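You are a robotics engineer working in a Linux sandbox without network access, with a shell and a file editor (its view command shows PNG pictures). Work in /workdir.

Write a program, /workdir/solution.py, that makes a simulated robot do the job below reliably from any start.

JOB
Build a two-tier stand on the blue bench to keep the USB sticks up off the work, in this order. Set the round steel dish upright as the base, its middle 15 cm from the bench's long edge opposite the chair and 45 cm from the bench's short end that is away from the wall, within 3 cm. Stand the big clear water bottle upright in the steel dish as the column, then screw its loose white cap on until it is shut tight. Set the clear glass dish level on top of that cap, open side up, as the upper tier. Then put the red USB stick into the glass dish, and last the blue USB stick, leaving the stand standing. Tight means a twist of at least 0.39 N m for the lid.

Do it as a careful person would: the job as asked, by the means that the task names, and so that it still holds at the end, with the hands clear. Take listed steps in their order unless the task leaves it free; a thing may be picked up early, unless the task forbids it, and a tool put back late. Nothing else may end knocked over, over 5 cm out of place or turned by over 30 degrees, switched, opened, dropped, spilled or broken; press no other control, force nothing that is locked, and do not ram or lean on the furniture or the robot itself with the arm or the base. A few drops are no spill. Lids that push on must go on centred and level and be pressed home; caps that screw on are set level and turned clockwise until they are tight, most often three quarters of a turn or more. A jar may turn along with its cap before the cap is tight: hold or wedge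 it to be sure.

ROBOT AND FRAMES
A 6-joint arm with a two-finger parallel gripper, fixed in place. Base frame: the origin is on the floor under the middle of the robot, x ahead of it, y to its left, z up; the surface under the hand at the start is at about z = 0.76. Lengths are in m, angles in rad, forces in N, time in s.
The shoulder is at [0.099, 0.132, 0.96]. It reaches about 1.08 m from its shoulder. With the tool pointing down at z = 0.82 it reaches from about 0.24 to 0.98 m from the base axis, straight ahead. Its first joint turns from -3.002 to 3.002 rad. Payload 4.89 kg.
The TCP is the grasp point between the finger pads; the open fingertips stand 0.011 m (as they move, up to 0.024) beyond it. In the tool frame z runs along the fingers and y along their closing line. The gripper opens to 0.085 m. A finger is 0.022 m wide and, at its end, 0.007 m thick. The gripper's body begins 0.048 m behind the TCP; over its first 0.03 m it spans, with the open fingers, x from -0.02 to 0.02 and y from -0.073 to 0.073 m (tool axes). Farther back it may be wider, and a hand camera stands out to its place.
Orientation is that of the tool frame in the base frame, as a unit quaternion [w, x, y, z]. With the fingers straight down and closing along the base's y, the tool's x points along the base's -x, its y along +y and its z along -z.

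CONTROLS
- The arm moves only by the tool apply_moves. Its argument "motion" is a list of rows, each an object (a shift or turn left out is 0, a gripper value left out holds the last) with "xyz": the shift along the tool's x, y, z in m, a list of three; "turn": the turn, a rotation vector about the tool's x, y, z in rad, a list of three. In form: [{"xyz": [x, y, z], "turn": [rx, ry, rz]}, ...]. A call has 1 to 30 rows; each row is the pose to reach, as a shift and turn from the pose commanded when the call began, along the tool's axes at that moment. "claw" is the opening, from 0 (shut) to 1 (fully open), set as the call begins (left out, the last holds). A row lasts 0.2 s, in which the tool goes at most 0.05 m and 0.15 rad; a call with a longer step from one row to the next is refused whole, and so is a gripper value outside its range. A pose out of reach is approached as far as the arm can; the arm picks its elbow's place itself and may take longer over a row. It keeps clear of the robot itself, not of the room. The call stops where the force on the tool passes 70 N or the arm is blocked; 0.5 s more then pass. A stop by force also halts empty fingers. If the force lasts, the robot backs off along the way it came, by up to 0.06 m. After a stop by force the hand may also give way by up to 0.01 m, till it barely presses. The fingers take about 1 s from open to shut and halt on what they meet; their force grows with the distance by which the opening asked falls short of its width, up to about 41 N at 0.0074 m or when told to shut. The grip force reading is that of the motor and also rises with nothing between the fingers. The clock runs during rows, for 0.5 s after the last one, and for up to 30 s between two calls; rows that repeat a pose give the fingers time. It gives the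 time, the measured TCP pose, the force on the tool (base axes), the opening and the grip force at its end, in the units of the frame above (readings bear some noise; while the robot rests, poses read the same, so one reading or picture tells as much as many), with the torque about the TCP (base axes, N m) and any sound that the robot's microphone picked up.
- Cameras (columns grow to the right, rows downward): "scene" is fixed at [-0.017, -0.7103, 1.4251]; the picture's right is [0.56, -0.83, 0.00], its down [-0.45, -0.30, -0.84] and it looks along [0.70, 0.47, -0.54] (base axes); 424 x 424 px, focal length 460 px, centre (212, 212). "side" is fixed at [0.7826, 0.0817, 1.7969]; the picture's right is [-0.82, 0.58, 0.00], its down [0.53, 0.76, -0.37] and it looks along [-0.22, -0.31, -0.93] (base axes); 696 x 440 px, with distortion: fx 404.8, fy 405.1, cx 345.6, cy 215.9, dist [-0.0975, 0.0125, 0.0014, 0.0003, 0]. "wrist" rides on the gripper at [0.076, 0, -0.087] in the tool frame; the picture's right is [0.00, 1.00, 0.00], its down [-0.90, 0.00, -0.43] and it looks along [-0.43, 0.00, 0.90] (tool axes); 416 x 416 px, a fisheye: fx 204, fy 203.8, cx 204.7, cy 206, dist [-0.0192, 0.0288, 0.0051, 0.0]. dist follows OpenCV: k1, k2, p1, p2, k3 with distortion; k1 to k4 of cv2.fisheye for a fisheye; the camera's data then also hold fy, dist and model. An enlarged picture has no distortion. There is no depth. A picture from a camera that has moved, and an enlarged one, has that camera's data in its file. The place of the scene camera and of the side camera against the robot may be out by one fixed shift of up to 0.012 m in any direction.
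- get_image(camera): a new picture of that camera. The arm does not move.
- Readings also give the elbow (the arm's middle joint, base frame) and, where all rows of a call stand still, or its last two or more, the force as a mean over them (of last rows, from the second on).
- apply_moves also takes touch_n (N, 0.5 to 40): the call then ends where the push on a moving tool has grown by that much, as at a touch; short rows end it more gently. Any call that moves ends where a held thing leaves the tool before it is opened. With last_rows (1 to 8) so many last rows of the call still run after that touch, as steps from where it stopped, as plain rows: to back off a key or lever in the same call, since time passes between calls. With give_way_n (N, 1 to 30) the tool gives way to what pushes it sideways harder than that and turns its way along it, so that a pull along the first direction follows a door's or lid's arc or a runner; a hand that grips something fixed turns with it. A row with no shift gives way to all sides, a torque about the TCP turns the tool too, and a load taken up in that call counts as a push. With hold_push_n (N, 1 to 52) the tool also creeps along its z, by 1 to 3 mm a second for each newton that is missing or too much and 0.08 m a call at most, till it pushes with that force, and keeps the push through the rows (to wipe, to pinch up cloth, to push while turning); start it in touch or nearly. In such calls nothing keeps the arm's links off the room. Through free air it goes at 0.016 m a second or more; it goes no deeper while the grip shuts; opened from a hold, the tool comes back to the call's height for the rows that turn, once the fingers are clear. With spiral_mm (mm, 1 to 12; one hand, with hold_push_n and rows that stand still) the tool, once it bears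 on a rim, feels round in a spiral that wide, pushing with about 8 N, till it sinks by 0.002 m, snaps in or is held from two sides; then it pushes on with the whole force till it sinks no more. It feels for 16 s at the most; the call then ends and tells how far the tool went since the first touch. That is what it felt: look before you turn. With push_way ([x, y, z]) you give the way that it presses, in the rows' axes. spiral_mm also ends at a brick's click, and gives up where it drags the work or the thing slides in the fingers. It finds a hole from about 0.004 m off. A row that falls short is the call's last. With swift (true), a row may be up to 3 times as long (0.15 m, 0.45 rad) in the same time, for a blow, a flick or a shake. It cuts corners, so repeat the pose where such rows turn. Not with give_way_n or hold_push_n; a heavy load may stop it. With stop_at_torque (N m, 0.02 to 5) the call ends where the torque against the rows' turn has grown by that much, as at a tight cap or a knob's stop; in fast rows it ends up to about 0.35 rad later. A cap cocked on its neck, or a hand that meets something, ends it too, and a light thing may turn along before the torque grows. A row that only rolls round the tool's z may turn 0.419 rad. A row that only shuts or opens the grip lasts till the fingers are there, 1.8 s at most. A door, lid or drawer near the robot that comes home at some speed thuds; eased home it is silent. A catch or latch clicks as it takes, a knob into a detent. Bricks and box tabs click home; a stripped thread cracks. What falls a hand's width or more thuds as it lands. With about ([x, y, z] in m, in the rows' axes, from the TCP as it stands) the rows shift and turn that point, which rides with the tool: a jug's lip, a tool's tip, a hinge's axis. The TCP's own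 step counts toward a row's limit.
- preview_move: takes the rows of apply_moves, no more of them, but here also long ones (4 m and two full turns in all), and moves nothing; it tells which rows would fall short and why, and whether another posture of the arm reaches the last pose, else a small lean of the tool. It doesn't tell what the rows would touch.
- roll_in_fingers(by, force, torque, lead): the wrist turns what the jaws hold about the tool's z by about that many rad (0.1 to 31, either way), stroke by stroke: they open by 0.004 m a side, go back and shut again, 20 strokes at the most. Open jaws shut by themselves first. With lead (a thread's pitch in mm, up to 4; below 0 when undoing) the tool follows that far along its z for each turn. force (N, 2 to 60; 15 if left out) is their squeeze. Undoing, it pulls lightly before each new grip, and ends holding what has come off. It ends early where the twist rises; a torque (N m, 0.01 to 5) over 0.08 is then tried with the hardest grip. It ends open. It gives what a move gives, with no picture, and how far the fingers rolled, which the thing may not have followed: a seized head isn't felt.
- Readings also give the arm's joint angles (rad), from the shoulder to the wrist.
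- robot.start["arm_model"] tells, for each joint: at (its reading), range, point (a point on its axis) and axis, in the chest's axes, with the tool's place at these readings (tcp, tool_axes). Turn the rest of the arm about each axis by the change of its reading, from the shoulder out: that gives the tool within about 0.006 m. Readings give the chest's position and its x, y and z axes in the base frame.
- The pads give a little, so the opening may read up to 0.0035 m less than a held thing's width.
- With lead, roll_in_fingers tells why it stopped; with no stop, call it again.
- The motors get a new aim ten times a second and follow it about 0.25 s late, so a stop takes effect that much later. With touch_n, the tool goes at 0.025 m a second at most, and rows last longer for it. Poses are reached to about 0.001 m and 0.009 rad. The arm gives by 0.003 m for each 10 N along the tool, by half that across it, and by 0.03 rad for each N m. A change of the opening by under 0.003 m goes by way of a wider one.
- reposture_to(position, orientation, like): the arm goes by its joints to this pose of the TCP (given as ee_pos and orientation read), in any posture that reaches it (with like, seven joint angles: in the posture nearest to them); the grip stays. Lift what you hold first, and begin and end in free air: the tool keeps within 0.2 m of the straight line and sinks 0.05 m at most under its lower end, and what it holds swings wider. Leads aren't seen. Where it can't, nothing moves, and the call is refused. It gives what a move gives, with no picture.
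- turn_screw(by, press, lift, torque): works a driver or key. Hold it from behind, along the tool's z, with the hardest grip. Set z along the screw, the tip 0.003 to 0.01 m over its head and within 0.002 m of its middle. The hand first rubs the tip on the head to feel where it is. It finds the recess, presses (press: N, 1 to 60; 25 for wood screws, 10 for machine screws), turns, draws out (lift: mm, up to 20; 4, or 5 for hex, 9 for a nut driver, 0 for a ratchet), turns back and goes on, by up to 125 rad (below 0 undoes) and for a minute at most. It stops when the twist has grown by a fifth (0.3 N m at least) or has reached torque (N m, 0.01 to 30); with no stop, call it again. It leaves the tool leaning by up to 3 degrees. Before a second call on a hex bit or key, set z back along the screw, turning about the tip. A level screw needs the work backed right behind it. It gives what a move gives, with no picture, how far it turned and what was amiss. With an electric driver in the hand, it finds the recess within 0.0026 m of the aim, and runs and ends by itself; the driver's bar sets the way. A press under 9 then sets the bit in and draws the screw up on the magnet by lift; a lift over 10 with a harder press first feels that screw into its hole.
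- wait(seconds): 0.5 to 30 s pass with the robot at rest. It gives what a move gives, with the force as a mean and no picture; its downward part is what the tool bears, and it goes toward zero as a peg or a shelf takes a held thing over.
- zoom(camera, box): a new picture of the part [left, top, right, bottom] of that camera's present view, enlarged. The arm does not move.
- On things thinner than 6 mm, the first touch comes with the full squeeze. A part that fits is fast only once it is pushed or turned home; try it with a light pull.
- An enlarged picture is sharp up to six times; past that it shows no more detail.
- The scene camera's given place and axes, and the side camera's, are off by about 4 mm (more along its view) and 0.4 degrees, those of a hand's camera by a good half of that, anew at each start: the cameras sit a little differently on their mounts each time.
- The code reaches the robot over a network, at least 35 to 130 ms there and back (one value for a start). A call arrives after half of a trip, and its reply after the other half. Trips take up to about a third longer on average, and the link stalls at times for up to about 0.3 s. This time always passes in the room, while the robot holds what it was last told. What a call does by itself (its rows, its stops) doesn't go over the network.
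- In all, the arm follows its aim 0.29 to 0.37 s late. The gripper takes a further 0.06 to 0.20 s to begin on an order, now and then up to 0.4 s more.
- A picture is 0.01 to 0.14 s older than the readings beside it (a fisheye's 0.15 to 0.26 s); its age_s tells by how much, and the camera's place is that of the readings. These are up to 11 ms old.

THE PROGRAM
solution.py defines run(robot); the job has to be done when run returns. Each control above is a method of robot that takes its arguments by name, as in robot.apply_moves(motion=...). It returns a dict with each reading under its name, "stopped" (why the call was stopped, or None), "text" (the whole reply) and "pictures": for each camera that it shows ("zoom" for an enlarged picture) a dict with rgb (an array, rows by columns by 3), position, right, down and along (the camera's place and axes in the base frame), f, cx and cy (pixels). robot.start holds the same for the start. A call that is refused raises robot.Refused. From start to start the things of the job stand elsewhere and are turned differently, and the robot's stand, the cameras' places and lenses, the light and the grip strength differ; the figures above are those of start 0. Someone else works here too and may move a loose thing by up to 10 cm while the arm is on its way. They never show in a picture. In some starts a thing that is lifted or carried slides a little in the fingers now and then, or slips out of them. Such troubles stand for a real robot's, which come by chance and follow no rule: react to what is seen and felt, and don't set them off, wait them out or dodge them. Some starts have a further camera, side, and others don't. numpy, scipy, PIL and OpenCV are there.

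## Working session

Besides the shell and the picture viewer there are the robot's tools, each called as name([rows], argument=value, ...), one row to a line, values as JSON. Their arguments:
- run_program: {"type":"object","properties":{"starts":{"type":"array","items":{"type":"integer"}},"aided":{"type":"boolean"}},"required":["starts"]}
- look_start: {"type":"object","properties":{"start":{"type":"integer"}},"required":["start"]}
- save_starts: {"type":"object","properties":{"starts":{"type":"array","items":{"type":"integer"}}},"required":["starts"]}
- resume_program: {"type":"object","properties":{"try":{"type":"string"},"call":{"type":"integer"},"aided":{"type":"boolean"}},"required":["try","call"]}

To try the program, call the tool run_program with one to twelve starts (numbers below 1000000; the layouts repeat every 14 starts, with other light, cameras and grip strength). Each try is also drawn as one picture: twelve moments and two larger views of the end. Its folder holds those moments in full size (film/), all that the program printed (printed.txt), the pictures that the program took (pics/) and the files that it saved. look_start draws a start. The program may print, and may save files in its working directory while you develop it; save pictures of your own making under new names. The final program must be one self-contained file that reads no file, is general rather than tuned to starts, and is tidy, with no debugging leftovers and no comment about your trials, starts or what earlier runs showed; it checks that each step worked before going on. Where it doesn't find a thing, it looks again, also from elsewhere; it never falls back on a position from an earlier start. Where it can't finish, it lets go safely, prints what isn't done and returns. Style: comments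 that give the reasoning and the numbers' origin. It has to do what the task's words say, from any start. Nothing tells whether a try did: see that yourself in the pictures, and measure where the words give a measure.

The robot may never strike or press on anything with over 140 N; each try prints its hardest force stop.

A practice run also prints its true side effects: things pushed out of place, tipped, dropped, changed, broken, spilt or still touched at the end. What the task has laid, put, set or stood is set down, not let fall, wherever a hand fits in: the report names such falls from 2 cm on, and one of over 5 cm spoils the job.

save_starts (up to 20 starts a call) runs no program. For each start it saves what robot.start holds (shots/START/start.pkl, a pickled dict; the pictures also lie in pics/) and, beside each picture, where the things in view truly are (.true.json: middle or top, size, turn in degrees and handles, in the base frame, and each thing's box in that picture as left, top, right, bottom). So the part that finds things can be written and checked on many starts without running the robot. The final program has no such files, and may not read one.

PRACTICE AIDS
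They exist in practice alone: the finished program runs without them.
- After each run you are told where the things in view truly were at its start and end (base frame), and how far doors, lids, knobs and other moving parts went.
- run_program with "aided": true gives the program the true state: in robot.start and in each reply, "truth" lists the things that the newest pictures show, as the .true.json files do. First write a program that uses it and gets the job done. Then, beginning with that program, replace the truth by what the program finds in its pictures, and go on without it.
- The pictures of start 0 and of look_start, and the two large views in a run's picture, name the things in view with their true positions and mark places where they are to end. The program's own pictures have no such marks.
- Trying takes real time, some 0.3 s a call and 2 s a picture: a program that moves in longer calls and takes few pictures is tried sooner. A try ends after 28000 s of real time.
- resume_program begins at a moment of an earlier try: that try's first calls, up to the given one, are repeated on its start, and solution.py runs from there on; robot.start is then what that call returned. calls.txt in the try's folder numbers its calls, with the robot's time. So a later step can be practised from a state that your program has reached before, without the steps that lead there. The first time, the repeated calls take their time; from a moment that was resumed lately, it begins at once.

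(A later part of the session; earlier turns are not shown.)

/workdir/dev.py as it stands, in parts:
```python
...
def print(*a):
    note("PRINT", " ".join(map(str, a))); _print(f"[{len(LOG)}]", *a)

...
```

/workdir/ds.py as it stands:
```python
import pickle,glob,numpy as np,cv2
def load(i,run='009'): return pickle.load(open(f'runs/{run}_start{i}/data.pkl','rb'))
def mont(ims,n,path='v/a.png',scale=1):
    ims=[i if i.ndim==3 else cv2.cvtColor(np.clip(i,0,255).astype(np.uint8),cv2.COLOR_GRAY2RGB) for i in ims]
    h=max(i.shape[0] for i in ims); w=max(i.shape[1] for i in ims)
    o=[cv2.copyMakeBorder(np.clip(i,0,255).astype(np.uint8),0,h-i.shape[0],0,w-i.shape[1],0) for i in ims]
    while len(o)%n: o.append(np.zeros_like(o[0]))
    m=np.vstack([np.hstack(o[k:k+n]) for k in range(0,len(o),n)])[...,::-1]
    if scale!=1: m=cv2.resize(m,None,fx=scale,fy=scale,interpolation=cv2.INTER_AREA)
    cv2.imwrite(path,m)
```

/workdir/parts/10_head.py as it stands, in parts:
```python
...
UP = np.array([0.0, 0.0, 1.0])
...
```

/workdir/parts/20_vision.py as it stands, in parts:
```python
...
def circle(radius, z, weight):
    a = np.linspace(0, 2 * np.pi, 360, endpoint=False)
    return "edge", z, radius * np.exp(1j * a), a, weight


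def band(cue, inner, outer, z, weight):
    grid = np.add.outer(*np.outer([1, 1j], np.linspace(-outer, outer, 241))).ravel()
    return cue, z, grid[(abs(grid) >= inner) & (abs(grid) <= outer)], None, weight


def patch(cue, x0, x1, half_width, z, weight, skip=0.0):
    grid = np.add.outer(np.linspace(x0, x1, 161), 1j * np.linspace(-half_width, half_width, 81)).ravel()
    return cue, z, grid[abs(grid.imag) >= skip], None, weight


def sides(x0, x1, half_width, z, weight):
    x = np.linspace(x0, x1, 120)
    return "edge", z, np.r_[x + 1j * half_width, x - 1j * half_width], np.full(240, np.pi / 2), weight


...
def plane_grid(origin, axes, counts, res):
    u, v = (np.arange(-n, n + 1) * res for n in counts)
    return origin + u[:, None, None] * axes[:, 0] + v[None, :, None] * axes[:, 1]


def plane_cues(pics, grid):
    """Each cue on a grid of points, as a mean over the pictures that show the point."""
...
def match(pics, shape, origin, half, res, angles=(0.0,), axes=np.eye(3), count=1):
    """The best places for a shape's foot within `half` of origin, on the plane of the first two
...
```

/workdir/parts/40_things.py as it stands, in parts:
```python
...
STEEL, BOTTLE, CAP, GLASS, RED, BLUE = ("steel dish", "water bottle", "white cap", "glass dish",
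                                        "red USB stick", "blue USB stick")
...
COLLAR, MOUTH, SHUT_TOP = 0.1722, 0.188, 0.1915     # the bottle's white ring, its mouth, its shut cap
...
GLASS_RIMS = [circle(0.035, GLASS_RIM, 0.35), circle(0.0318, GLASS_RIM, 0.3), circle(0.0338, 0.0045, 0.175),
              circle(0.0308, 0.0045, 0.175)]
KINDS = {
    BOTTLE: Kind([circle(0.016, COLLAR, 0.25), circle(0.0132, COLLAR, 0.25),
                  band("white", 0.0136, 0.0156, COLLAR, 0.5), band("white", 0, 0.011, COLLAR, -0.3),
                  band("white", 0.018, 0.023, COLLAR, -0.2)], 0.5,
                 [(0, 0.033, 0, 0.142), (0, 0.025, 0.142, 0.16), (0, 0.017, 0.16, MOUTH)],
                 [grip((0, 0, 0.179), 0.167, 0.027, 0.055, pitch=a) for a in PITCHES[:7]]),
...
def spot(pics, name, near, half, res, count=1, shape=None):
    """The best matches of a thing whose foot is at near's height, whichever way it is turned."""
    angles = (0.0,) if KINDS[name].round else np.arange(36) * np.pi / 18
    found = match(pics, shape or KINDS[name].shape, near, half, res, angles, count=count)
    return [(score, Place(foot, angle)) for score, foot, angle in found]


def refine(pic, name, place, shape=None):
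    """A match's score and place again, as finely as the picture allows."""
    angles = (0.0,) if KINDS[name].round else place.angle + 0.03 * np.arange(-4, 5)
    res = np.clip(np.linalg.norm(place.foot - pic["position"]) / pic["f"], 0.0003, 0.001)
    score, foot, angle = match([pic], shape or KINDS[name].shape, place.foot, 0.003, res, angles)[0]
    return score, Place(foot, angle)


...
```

```bash
cd /workdir && cat parts/*.py > base.py && cat > h1.py <<'EOF'
from base import *
import pickle
np.set_printoptions(precision=2, suppress=True, linewidth=200)
def arc(radius, z, weight, a0, a1):
    a = np.linspace(a0, a1, 240); return "edge", z, radius*np.exp(1j*a), a, weight
TN={CAP:'lid',BOTTLE:'distilled water bottle',GLASS:'glass dish',RED:'usb stick',BLUE:'usb stick'}
def views(name):
    for s in range(1,7):
        for v in pickle.load(open(f'runs/015_start{s}/views.pkl','rb')):
            if v['by'][0]=='look_in_hand' and v['load'][0]==name: yield s,v
def truth(v,name,foot,turn):
    h={CAP:.008,BOTTLE:.094,GLASS:.0153,RED:.0045,BLUE:.0045}[name]
    c=[np.array(t['centre']) for t in v['truth'] if t['name']==TN[name] and 'centre' in t]
    if not c: return np.zeros(3)*np.nan
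    c=min(c,key=lambda c:np.linalg.norm(c-foot)); return (turn.T@(c-foot)-[0,0,h])*1e3
if __name__=='__main__':
  for s,v in views(CAP):
    _,hp,hR=v['load']; turn=v['R']@hR.T; foot=v['p']-turn@hp
    cam=turn.T@(v['pic']['position']-foot); a=np.arctan2(cam[1],cam[0])
    print(s,'truth',truth(v,CAP,foot,turn))
    for tag,shape in (('old',KINDS[CAP].shape),('top',[circle(.016,.016,1)]),('far',[arc(.016,.016,1,a+1.2,a+2*np.pi-1.2)]),('near',[arc(.016,0,1,a-1.2,a+1.2)]),('both',[arc(.016,.016,.6,a+1.2,a+2*np.pi-1.2),arc(.016,0,.4,a-1.2,a+1.2)])):
        r=[]
        for dz in (-.002,-.001,0,.001,.002):
            sc,seen,_=match([v['pic']],shape,foot+dz*turn[:,2],(.006,.002),.0002,axes=turn)[0]
            d=turn.T@(seen-foot)*1e3; r.append(f"{sc:.2f} {d[0]:+.2f} {d[1]:+.2f}")
        print('   ',tag.ljust(5),' | '.join(r))
EOF
python h1.py
```

```text
1 truth [ 0.31 -0.03  0.2 ]
    old   0.73 +1.76 +0.02 | 0.73 +0.90 -0.02 | 0.68 +0.07 -0.11 | 0.61 -0.96 +0.10 | 0.59 -2.02 +0.01
    top   0.75 +1.77 +0.02 | 0.75 +0.91 -0.02 | 0.62 +0.07 -0.11 | 0.45 -0.64 -0.58 | 0.41 -1.33 -1.10
    far   0.82 +1.83 +0.00 | 0.80 +0.86 -0.01 | 0.77 -0.10 -0.01 | 0.72 -1.05 -0.02 | 0.65 -2.00 -0.01
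    near  0.86 +1.79 -0.01 | 0.85 +1.30 +0.01 | 0.89 +0.81 +0.01 | 0.87 +0.33 +0.00 | 0.86 -0.16 -0.00
    both  0.84 +1.81 -0.00 | 0.71 +1.04 +0.01 | 0.49 -0.04 -0.03 | 0.45 +0.30 -0.02 | 0.43 -0.15 -0.04
2 truth [ 0.9  -0.08  1.  ]
    old   0.70 +3.54 -0.01 | 0.72 +2.21 -0.00 | 0.73 +1.30 -0.03 | 0.73 +0.39 -0.17 | 0.67 -0.48 -0.24
    top   0.64 +3.54 -0.02 | 0.68 +2.21 -0.01 | 0.72 +1.31 -0.03 | 0.72 +0.40 -0.17 | 0.59 -0.48 -0.24
    far   0.85 +3.41 -0.10 | 0.80 +2.38 +0.02 | 0.76 +1.37 +0.10 | 0.73 +0.31 -0.09 | 0.74 -0.72 -0.11
    near  0.77 +2.55 -0.08 | 0.80 +2.02 -0.06 | 0.80 +1.50 -0.06 | 0.83 +0.97 -0.06 | 0.82 +0.45 -0.06
    both  0.57 +2.92 -0.20 | 0.74 +2.20 -0.04 | 0.77 +1.42 -0.01 | 0.61 +0.59 -0.00 | 0.46 +0.44 -0.11
3 truth [-0.46  0.09  0.2 ]
    old   0.70 +1.71 +0.09 | 0.73 +0.85 -0.01 | 0.70 +0.02 -0.03 | 0.63 -0.95 +0.11 | 0.61 -1.99 +0.13
    top   0.68 +1.72 +0.09 | 0.76 +0.85 -0.01 | 0.70 +0.02 -0.03 | 0.52 -0.93 +0.11 | 0.46 -1.36 -0.96
    far   0.82 +1.85 +0.03 | 0.78 +0.87 -0.02 | 0.78 -0.10 +0.01 | 0.77 -1.06 +0.05 | 0.72 -2.02 +0.08
    near  0.85 +1.60 +0.04 | 0.85 +1.11 +0.03 | 0.89 +0.62 +0.04 | 0.88 +0.14 +0.02 | 0.87 -0.35 +0.01
    both  0.78 +1.73 -0.00 | 0.79 +0.98 +0.04 | 0.56 +0.08 +0.04 | 0.49 +0.14 +0.01 | 0.49 -0.33 +0.00
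4 truth [-0.08 -0.1   0.3 ]
    old   0.76 +1.89 +0.19 | 0.72 +1.07 +0.16 | 0.65 +0.24 -0.05 | 0.61 -0.47 +1.27 | 0.60 -1.14 +1.39
    top   0.76 +1.88 +0.19 | 0.68 +1.07 +0.15 | 0.51 +0.24 -0.07 | 0.43 -0.47 +1.29 | 0.41 -0.97 -0.94
    far   0.77 +1.89 +0.21 | 0.75 +0.91 +0.21 | 0.72 -0.06 +0.23 | 0.66 -1.03 +0.25 | 0.60 -1.99 +0.63
    near  0.79 +2.22 +0.23 | 0.78 +1.72 +0.25 | 0.78 +1.22 +0.25 | 0.74 +0.71 +0.27 | 0.74 +0.20 +0.26
    both  0.72 +2.05 +0.22 | 0.51 +1.06 +0.20 | 0.44 +1.23 +0.23 | 0.42 +0.71 +0.24 | 0.38 +0.18 +0.21
5 truth [-0.26 -0.11 -0.1 ]
    old   0.73 -0.05 -0.06 | 0.66 -0.86 -0.22 | 0.61 -1.57 -0.72 | 0.60 -2.27 -1.01 | 0.58 -3.75 -0.37
    top   0.76 -0.05 -0.06 | 0.60 -0.85 -0.22 | 0.45 -1.55 -0.73 | 0.44 -2.22 -1.02 | 0.39 -2.80 -1.19
    far   0.78 -0.12 -0.05 | 0.77 -1.03 -0.05 | 0.71 -1.95 -0.07 | 0.65 -2.83 -0.12 | 0.62 -3.64 -0.55
    near  0.90 +0.43 -0.06 | 0.89 -0.04 -0.06 | 0.86 -0.51 -0.05 | 0.86 -0.98 -0.07 | 0.81 -1.45 -0.09
    both  0.63 +0.07 -0.04 | 0.50 -0.02 -0.05 | 0.49 -0.50 -0.06 | 0.46 -0.99 -0.11 | 0.44 -1.43 -0.13
6 truth [ 0.38 -0.26  0.6 ]
    old   0.76 +1.72 -0.10 | 0.74 +0.82 -0.16 | 0.66 -0.03 -0.40 | 0.62 -1.21 -0.09 | 0.60 -2.21 -0.08
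    top   0.79 +1.72 -0.10 | 0.75 +0.82 -0.16 | 0.54 -0.02 -0.41 | 0.43 -1.21 -0.09 | 0.41 -1.42 -1.21
    far   0.84 +1.74 -0.12 | 0.81 +0.75 -0.10 | 0.79 -0.24 -0.10 | 0.74 -1.22 -0.13 | 0.66 -2.20 -0.08
    near  0.89 +1.83 -0.13 | 0.88 +1.32 -0.13 | 0.90 +0.81 -0.11 | 0.86 +0.31 -0.12 | 0.86 -0.20 -0.12
    both  0.86 +1.78 -0.12 | 0.62 +0.91 -0.08 | 0.50 +0.81 -0.13 | 0.45 +0.29 -0.13 | 0.44 -0.18 -0.14
```

```bash
cd /workdir && python lg.py 015_start5 173 201 L | cut -c1-200; python - <<'EOF'
from h1 import *
for s,v in views(CAP): print(s, v['load'][1]*1e3, v['level'], v['p'])
EOF
```

```text
173 zoom 0 {'camera': 'wrist','box': [161,154,249,242]} tNone pNone FNone MNone wNone  |lid [0.77,0.12,0.768] 90.0 0
174 apply 1 {} t257.8 p[0.7689,0.1224,0.8291] F[-0.7,0.1,-1.4] M[-0.05,-0.03,-0.02] w0.0508  |lid [0.77,0.12,0.768] 90.0 0
175 apply 1 {} t258.8 p[0.7693,0.1202,0.8319] F[-0.3,0.6,-0.1] M[0.02,-0.04,0.0] w0.0508  |lid [0.77,0.12,0.768] 90.0 0
176 apply 10 {'touch_n': 4} t261.5 p[0.7705,0.1202,0.7866] F[-0.1,0.3,0.2] M[0.04,0.01,-0.01] w0.0503  |lid [0.77,0.12,0.768] 90.0 0
177 apply 1 {'claw': 0.0} t263.2 p[0.7706,0.1202,0.7866] F[-0.1,-0.6,-0.1] M[0.0,0.01,-0.01] w0.0317  |lid [0.77,0.12,0.768] 90.0 0
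178 apply 6 {} t265.1 p[0.7713,0.1202,0.8023] F[-0.4,0.2,-0.2] M[-0.02,0.01,0.03] w0.0317  |lid [0.771,0.121,0.784] 90.0 0
179 apply 27 {} t271.3 p[0.7616,-0.103,0.9994] F[-0.2,-0.1,-0.2] M[-0.01,-0.04,0.01] w0.0317  |lid [0.762,-0.104,0.981] -105.0 0
180 apply 1 {} t272.2 p[0.7616,-0.1028,0.9993] F[-0.6,0.0,0.4] M[0.02,-0.01,-0.01] w0.0317  |lid [0.762,-0.103,0.981] -105.0 0
181 zoom 0 {'camera': 'wrist','box': [131,56,279,204]} tNone pNone FNone MNone wNone  |lid [0.762,-0.103,0.981] -105.0 0
182 apply 1 {} t273.3 p[0.7617,-0.1028,0.9993] F[0.6,-0.4,-0.4] M[0.01,-0.03,0.0] w0.0317  |lid [0.762,-0.103,0.981] -105.0 0
183 zoom 0 {'camera': 'wrist','box': [156,196,254,294]} tNone pNone FNone MNone wNone  |lid [0.762,-0.103,0.981] -105.0 0
184 apply 10 {} t276.2 p[0.8059,-0.1471,0.9991] F[-0.3,0.0,0.4] M[0.0,0.0,-0.01] w0.0317  |lid [0.806,-0.148,0.981] -105.0 0
185 apply 8 {} t278.5 p[0.8068,-0.1481,0.9822] F[0.2,0.4,0.3] M[-0.03,0.0,0.02] w0.0317  |lid [0.807,-0.148,0.964] -105.0 0
186 apply 1 {} t279.4 p[0.8046,-0.147,0.9811] F[-0.2,-0.1,-0.1] M[-0.01,0.0,0.01] w0.0317  |lid [0.805,-0.148,0.963] -105.0 0
187 apply 1 {'touch_n': 4} t280.4 p[0.805,-0.146,0.9823] F[0.7,1.2,-0.3] M[0.02,-0.01,-0.01] w0.0317  |lid [0.805,-0.146,0.964] -105.0 0
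188 apply 24 {'touch_n': 2.5} t282.3 p[0.8051,-0.1461,0.9784] F[-0.6,-0.4,-0.2] M[-0.02,-0.02,-0.02] w0.0317 stopped in row 7: the force on the tool changed by |lid [0.805,-0.147,0.96] -105.0 0
189 apply 1 {} t283.2 p[0.8063,-0.1463,0.9818] F[0.2,-0.4,-0.7] M[0.0,-0.02,0.01] w0.0317  |lid [0.807,-0.147,0.963] -105.0 0
190 apply 1 {'touch_n': 4} t284.2 p[0.8062,-0.1463,0.9816] F[-0.5,0.0,-1.0] M[-0.01,-0.04,-0.02] w0.0317  |lid [0.807,-0.147,0.963] -105.0 0
191 apply 24 {'touch_n': 2.5} t286.3 p[0.805,-0.1462,0.9784] F[-0.8,0.1,0.4] M[0.03,-0.02,0.0] w0.0317 stopped in row 7: the force on the tool changed by |lid [0.806,-0.147,0.96] -105.0 0
192 apply 1 {} t287.2 p[0.8053,-0.1472,0.9813] F[0.2,0.8,0.1] M[-0.01,-0.02,0.0] w0.0317  |lid [0.806,-0.148,0.963] -105.0 0
193 apply 1 {'touch_n': 4} t288.1 p[0.805,-0.1473,0.9807] F[-0.2,0.5,-0.4] M[-0.03,0.01,-0.01] w0.0317  |lid [0.806,-0.148,0.962] -105.0 0
194 apply 24 {'touch_n': 2.5} t289.9 p[0.8049,-0.1469,0.9783] F[0.0,0.2,-0.6] M[0.0,0.03,-0.02] w0.0317 stopped in row 6: the force on the tool changed by |lid [0.806,-0.147,0.96] -105.0 0
195 apply 1 {} t290.9 p[0.8052,-0.1469,0.9816] F[-0.2,0.6,0.4] M[0.03,0.03,-0.03] w0.0317  |lid [0.806,-0.147,0.963] -105.0 0
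196 apply 1 {'touch_n': 4} t291.8 p[0.8051,-0.1469,0.9814] F[1.4,-0.4,-0.7] M[0.0,0.01,-0.04] w0.0317  |lid [0.805,-0.147,0.963] -105.0 0
197 apply 24 {'touch_n': 2.5} t293.5 p[0.8041,-0.1476,0.9783] F[-0.7,-0.6,-0.3] M[0.01,-0.03,0.01] w0.0317 stopped in row 5: the force on the tool changed by |lid [0.805,-0.148,0.96] -105.0 0
198 apply 1 {} t294.4 p[0.8053,-0.1475,0.9817] F[-0.8,0.1,0.7] M[0.01,0.02,0.01] w0.0317  |lid [0.806,-0.148,0.963] -105.0 0
199 apply 1 {'touch_n': 4} t295.3 p[0.8053,-0.1475,0.9817] F[-0.2,0.2,0.0] M[-0.01,-0.02,0.0] w0.0317  |lid [0.806,-0.148,0.963] -105.0 0
200 apply 24 {'touch_n': 2.5} t298.9 p[0.8064,-0.1462,0.969] F[0.3,0.1,0.2] M[0.02,0.01,-0.06] w0.0317 stopped in row 15: the force on the tool changed b |lid [0.807,-0.147,0.95] -105.0 0
201 apply 30 {'hold_push_n': 20,'stop_at_torque': 0.13,'about': [np.float64(0.0016607244908810083),0,0]} t304.9 p[0.8065,-0.1504,0.9659] F[-0.3,0.4,1.2] M[0.02,-0.04,-0.04] w0.0313 stopped in row 26: 
1 [ 0.   0.  26.2] 0.7595534615202777 [ 0.71 -0.1   1.  ]
2 [ 0.   0.  26.2] 0.7598303265331314 [0.71 0.   1.  ]
3 [ 0.   0.  26.2] 0.7603054238349635 [ 0.76 -0.05  1.  ]
4 [ 0.   0.  26.2] 0.759969083450008 [ 0.76 -0.05  1.  ]
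5 [ 0.   0.  26.2] 0.7598919069291996 [ 0.76 -0.1   1.  ]
6 [ 0.   0.  26.2] 0.7602480174661227 [ 0.71 -0.    1.  ]
```

```bash
cd /workdir && cat > h2.py <<'EOF'
from h1 import *
for name,shapes in ((GLASS,dict(old=KINDS[GLASS].shape,rims=GLASS_RIMS,top=GLASS_RIMS[:2])),
                    (BOTTLE,dict(old=KINDS[BOTTLE].shape,rims=KINDS[BOTTLE].shape[:2])),
                    (RED,dict(old=KINDS[RED].shape,edges=KINDS[RED].shape[5:],pos=KINDS[RED].shape[:2]+KINDS[RED].shape[5:])),
                    (BLUE,dict(old=KINDS[BLUE].shape,edges=KINDS[BLUE].shape[5:],pos=KINDS[BLUE].shape[:2]+KINDS[BLUE].shape[5:])),
                    (CAP,dict(old=KINDS[CAP].shape,edges=KINDS[CAP].shape[:1]))):
  print(name)
  for s,v in views(name):
    _,hp,hR=v['load']; turn=v['R']@hR.T; foot=v['p']-turn@hp
    r=[]
    for tag,shape in shapes.items():
        sc,seen,_=match([v['pic']],shape,foot,(.008,.002),.0004,axes=turn)[0]
        d=turn.T@(seen-foot)*1e3; r.append(f"{tag} {sc:.2f} {d[0]:+.1f} {d[1]:+.1f}")
    print('  ',s,truth(v,name,foot,turn).round(1),' | '.join(r))
EOF
python h2.py
```

```text
glass dish
   1 [0.4 0.1 0.4] old 0.50 +0.1 +0.1 | rims 0.61 +0.1 +0.1 | top 0.38 +0.4 +0.1
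   2 [ 0.1 -0.3 -0.9] old 0.59 -0.1 -0.2 | rims 0.63 -0.1 -0.2 | top 0.42 +0.0 -0.2
   3 [ 0.5  0.2 -0.3] old 0.32 +0.1 +0.0 | rims 0.44 +0.1 +0.0 | top 0.32 +0.4 +0.1
   4 [0.5 0.  1.7] old 0.17 +1.3 +0.4 | rims 0.36 +1.3 +0.4 | top 0.23 +1.5 +0.3
   5 [ 0.8 -0.4 -0.7] old 0.35 -0.2 -0.4 | rims 0.41 -0.2 -0.4 | top 0.26 -0.1 -0.6
   6 [ 1.5 -0.3 -1. ] old 0.38 +0.6 -0.1 | rims 0.41 +0.6 -0.1 | top 0.25 +0.8 -0.3
water bottle
   1 [ 0.4 -0.6  0.4] old 0.56 +0.3 +0.0 | rims 0.35 +0.3 +0.0
   2 [-0.6 -0.5  0.6] old 0.39 +0.1 -0.0 | rims 0.30 +0.0 -0.0
   3 [ 0.   0.4 -0.8] old 0.55 -0.1 +0.1 | rims 0.33 -0.0 +0.1
   4 [ 0.5 -0.3  0.7] old 0.41 +0.4 +0.2 | rims 0.29 +0.4 +0.2
   5 [0.1 0.  0.5] old 0.54 -0.0 +0.0 | rims 0.32 +0.0 +0.0
   6 [-0.  -0.3 -1.3] old 0.51 -0.3 +0.1 | rims 0.29 -0.3 +0.2
red USB stick
   1 [1.1 0.  1. ] old 0.78 -0.3 -0.1 | edges 0.27 -0.3 -0.0 | pos 0.79 -0.4 -0.1
   2 [ 0.5 -0.1  0.4] old 0.82 +2.3 -0.2 | edges 0.25 +2.3 -0.3 | pos 0.86 +2.3 -0.3
   3 [0.9 0.  0. ] old 0.75 -1.2 -0.2 | edges 0.27 -1.2 -0.2 | pos 0.76 -1.2 -0.2
   4 [ 0.4 -0.5 -0.9] old 0.86 -0.7 +0.3 | edges 0.26 -0.7 +0.4 | pos 0.87 -0.7 +0.3
   5 [-0.3  0.6  0.1] old 0.81 -1.2 -0.1 | edges 0.25 -1.2 -0.1 | pos 0.83 -1.2 -0.1
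   6 [ 0.1 -0.3  0.3] old 0.87 +0.7 -0.0 | edges 0.26 +0.7 -0.0 | pos 0.88 +0.7 -0.0
blue USB stick
   1 [0.6 0.3 0.5] old 0.55 -0.4 +0.5 | edges 0.25 -0.4 +0.4 | pos 0.58 -0.4 +0.5
   2 [-0.2 -0.   0.3] old 0.34 -1.8 -0.5 | edges 0.21 -2.1 -0.2 | pos 0.36 -1.9 -0.5
   3 [ 1.8  0.3 -0.4] old 0.50 +1.0 -0.3 | edges 0.23 +0.9 -0.2 | pos 0.51 +1.0 -0.3
   4 [-1.2 -0.1 -0.1] old 0.27 -0.7 +0.1 | edges 0.18 -1.9 +0.1 | pos 0.41 -0.7 +0.1
   5 [-1.4 -0.   0.1] old 0.55 -1.3 -0.1 | edges 0.21 -1.3 -0.1 | pos 0.58 -1.3 -0.1
   6 [-0.6  0.2  0.3] old 0.56 -0.0 -0.0 | edges 0.23 -1.1 -0.0 | pos 0.57 -0.0 -0.0
white cap
   1 [ 0.3 -0.   0.2] old 0.70 +0.1 -0.2 | edges 0.27 +0.1 -0.2
   2 [ 0.9 -0.1  1. ] old 0.75 +1.2 -0.2 | edges 0.30 +1.2 -0.2
   3 [-0.5  0.1  0.2] old 0.71 -0.0 -0.2 | edges 0.29 +0.0 -0.2
   4 [-0.1 -0.1  0.3] old 0.68 +0.3 -0.1 | edges 0.23 +0.3 -0.6
   5 [-0.3 -0.1 -0.1] old 0.66 -1.6 -0.8 | edges 0.23 -1.6 -0.8
   6 [ 0.4 -0.3  0.6] old 0.70 -0.0 -0.4 | edges 0.26 -0.0 -0.4
```

```bash
cd /workdir && for s in 1 2 3 4 5 6; do grep -A1 " stick \[" runs/015_start$s/notes.txt | cut -c1-90 | paste - - ; done | grep -v "^--" | cut -c1-200; grep -h "shut" runs/015_start*/notes.txt | sort -k3,3 -s | awk '{printf "%s:%s ", $3,$NF}'; echo; python - <<'EOF'
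import pickle,cv2
from ds import mont
ims=[]
for s in range(1,7):
    V=[v for v in pickle.load(open(f'runs/015_start{s}/views.pkl','rb')) if v['by'][:3]==['view','inspect','put_in_stick']]
    ims+=[cv2.resize(v['pic']['rgb'],(300,300)) for v in V]
mont(ims,6)
EOF
```

```text
[250] stick [-0.6076,-0.1503,1.0229] [0.2,0.,0.6]	[255] measure red USB stick 0.958 [0.7628,-0.1506,0.9591] 2.6002
[283] measure blue USB stick 0.7115 [0.7623,-0.1498,0.9681] 3.9787	
[245] stick [0.4235,-0.5678,-0.0076] [0.2,0.,-0.1]	[250] measure red USB stick 0.8919 [0.7628,-0.046,0.9593] 5.9862
[277] measure blue USB stick 0.7339 [0.7619,-0.0471,0.9683] 1.465	
[267] stick [-0.7599,0.5081,0.3083] [0.2,-0.3,-0.4]	[273] measure red USB stick 0.9501 [0.813,-0.1,0.9598] 2.8794
[301] measure blue USB stick 0.719 [0.8144,-0.1007,0.9688] 1.4916	
[299] stick [-0.3343,0.7874,-0.3385] [-0.6,0.,0.4]	[304] measure red USB stick 0.9253 [0.809,-0.0993,0.9595] 0.7888
[380] measure blue USB stick 0.5428 [0.8109,-0.0975,0.9685] 2.1537	
[378] stick [0.0619,-1.2506,-0.1577] [0.1,-0.2,0.]	[383] measure red USB stick 0.9483 [0.8117,-0.1458,0.9594] 2.6346
[418] measure blue USB stick 0.6512 [0.813,-0.1447,0.9684] 0.8513	
[265] stick [-0.191,-0.2091,-0.1527] [0.4,-0.1,-0.3]	[270] measure red USB stick 0.9604 [0.7613,-0.0515,0.9597] 0.5275
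[297] measure blue USB stick 0.6501 [0.7606,-0.051,0.9687] 5.4177	
blue:0.018 blue:0.0179 blue:0.0178 blue:0.0181 blue:0.0181 blue:0.0178 blue:0.0181 glass:0.069 glass:0.0692 glass:0.0695 glass:0.0693 glass:0.0695 glass:0.0693 red:0.0178 red:0.018 red:0.0181 red:0.0179 red:0.0179 red:0.0001 red:0.0182 red:0.0177 steel:0.0046 steel:0.0051 steel:0.0054 steel:0.0042 steel:0.0045 steel:0.0044 steel:0.0045 water:0.0269 water:0.0272 water:0.0268 water:0.0265 water:0.0273 water:0.0265 water:0.0271 white:0.0312 white:0.0315 white:0.0318 white:0.0312 white:0.0312 white:0.0317 white:0.0313 white:0.0319 
```

View /workdir/v/a.png

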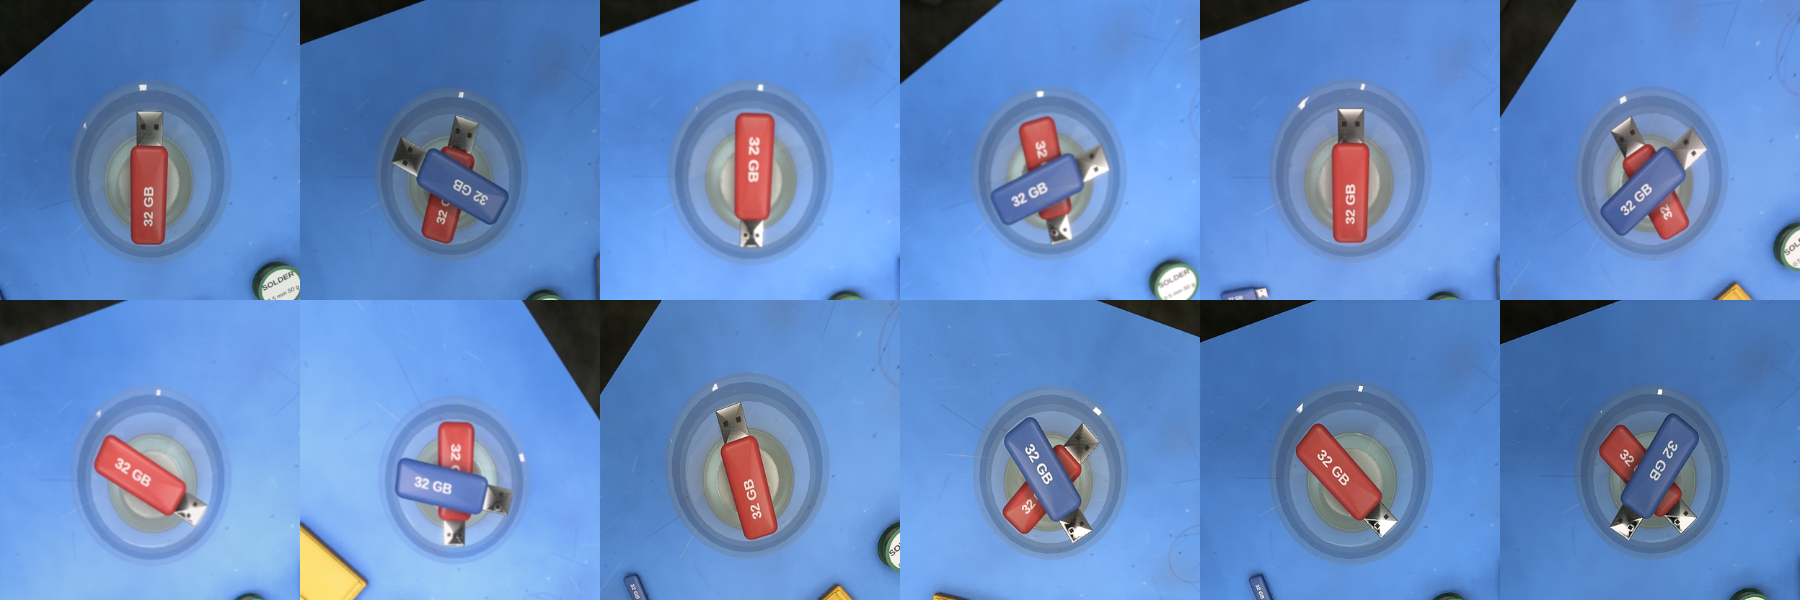

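```bash
cd /workdir && cat > h3.py <<'EOF'
from h1 import *
def sc(v,name,foot,shape=None,half=.01):
    (_,pl),=spot([v['pic']],name,foot,half,.001,shape=shape); return refine(v['pic'],name,pl,shape)[0]
rows={}
for s in range(1,7):
    for v in pickle.load(open(f'runs/015_start{s}/views.pkl','rb')):
        by=v['by']
        if not (by[:2]==['view','inspect'] or by[0]=='look_past_load'): continue
        step=by[2] if by[0]=='view' else 'past_'+by[1]
        if step.endswith('stick'): step+='_'+(v['load'][0][:3] if v['load'] else 'blue' if v['things'][BLUE][0][2]>.9 else 'red')
        base=np.r_[v['point'][:2],v['level']]
        for tag,name,z,shape in (('steel',STEEL,0,None),('steelrim',STEEL,0,[circle(.0416,.0163,1)]),('ring',BOTTLE,.004,None),('cap',CAP,.1795,None),('glass',GLASS,.1955,GLASS_RIMS),('red',RED,.1995,None),('blue',BLUE,.2085,None)):
            if z>.19 and not any(w in step for w in('tier','stick')): continue
            rows.setdefault((step,tag),[]).append(sc(v,name,base+z*UP,shape))
steps=list(dict.fromkeys(k[0] for k in rows))
for st in steps: print(st.ljust(22),' '.join(f"{t}:{min(r):.2f}-{max(r):.2f}" for (a,t),r in rows.items() if a==st))
EOF
python h3.py
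```

```text
past_stand_bottle      steel:0.93-0.94 steelrim:0.85-0.88 ring:0.15-0.20 cap:0.63-0.67
stand_bottle           steel:0.58-0.69 steelrim:0.51-0.67 ring:0.56-0.73 cap:0.51-0.66
past_screw_on_cap      steel:0.53-0.60 steelrim:0.51-0.61 ring:0.50-0.65 cap:0.59-0.73
tighten_cap            steel:0.52-0.71 steelrim:0.40-0.69 ring:0.24-0.27 cap:0.75-0.86
set_tier               steel:0.54-0.69 steelrim:0.45-0.68 ring:0.23-0.33 cap:0.61-0.89 glass:0.08-0.97 red:0.25-0.32 blue:0.25-0.33
past_set_tier          steel:0.33-0.57 steelrim:0.30-0.58 ring:0.23-0.25 cap:0.73-0.87 glass:0.06-0.11 red:0.27-0.34 blue:0.26-0.31
past_put_in_stick_red  steel:0.49-0.64 steelrim:0.45-0.66 ring:0.29-0.34 cap:0.66-0.78 glass:0.81-0.96 red:0.27-0.34 blue:0.24-0.33
put_in_stick_red       steel:0.23-0.31 steelrim:0.35-0.41 ring:0.21-0.27 cap:0.20-0.32 glass:0.85-0.96 red:0.89-0.96 blue:0.31-0.41
past_put_in_stick_blu  steel:0.24-0.46 steelrim:0.33-0.47 ring:0.24-0.29 cap:0.19-0.32 glass:0.85-0.91 red:0.93-0.98 blue:0.32-0.43
put_in_stick_blue      steel:0.07-0.25 steelrim:0.19-0.30 ring:0.11-0.16 cap:0.14-0.19 glass:0.84-0.91 red:0.58-0.64 blue:0.54-0.73
```

```bash
cd /workdir && cat > h3.py <<'EOF'
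from h1 import *
def sc(v,name,foot,shape=None,half=.01):
    (_,pl),=spot([v['pic']],name,foot,half,.001,shape=shape); return refine(v['pic'],name,pl,shape)[0]
rows={}
def ss(cue):
    z=.006
    return [patch(cue,-.028,.015,.008,z,.4),band(cue,0,.008,z,.2),patch("grey",.017,.028,.005,z,.1),sides(-.025,.013,.009,z,.3)]
for s in range(1,7):
    for v in pickle.load(open(f'runs/015_start{s}/views.pkl','rb')):
        by=v['by']
        if not (by[:2]==['view','inspect'] or by[0]=='look_past_load'): continue
        step=by[2] if by[0]=='view' else 'past_'+by[1]
        if step.endswith('stick'): step+='_'+(v['load'][0][:3] if v['load'] else 'blue' if v['things'][BLUE][0][2]>.9 else 'red')
        base=np.r_[v['point'][:2],v['level']]
        for tag,name,z,shape in (('capedge',CAP,.1795,[circle(.016,.016,1)]),('capx',CAP,.1795,[circle(.016,.016,1),circle(.0132,-.0033,-.5)]),('ringedge',BOTTLE,.004,[circle(.016,COLLAR,.5),circle(.0132,COLLAR,.5)]),('red',RED,.1995,ss('red')),('blue',BLUE,.2085,ss('navy'))):
            if (z>.19)!=('stick' in step): continue
            rows.setdefault((step,tag),[]).append(sc(v,name,base+z*UP,shape))
        if 'stick' in step:
            g=plane_grid(base+.21*UP,np.eye(3),(12,12),.001); c=plane_cues([v['pic']],g)
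            for cue in('red','navy'): rows.setdefault((step,'share_'+cue),[]).append(c[cue].mean())
steps=list(dict.fromkeys(k[0] for k in rows))
for st in steps: print(st.ljust(22),' '.join(f"{t}:{min(r):.2f}-{max(r):.2f}" for (a,t),r in rows.items() if a==st))
EOF
python h3.py
```

```text
past_stand_bottle      capedge:0.61-0.67 capx:0.45-0.57 ringedge:0.48-0.51
stand_bottle           capedge:0.49-0.55 capx:0.35-0.46 ringedge:0.73-0.85
past_screw_on_cap      capedge:0.56-0.59 capx:0.42-0.53 ringedge:0.60-0.80
tighten_cap            capedge:0.66-0.78 capx:0.67-0.78 ringedge:0.22-0.29
set_tier               capedge:0.62-0.84 capx:0.61-0.84 ringedge:0.22-0.45
past_set_tier          capedge:0.54-0.77 capx:0.49-0.77 ringedge:0.20-0.30
past_put_in_stick_red  red:0.09-0.14 blue:0.12-0.22 share_red:0.00-0.00 share_navy:0.00-0.01
put_in_stick_red       red:0.93-0.97 blue:0.27-0.29 share_red:0.65-0.69 share_navy:0.00-0.00
past_put_in_stick_blu  red:0.92-0.97 blue:0.27-0.30 share_red:0.64-0.69 share_navy:0.00-0.00
put_in_stick_blue      red:0.41-0.47 blue:0.45-0.77 share_red:0.17-0.20 share_navy:0.12-0.59
```

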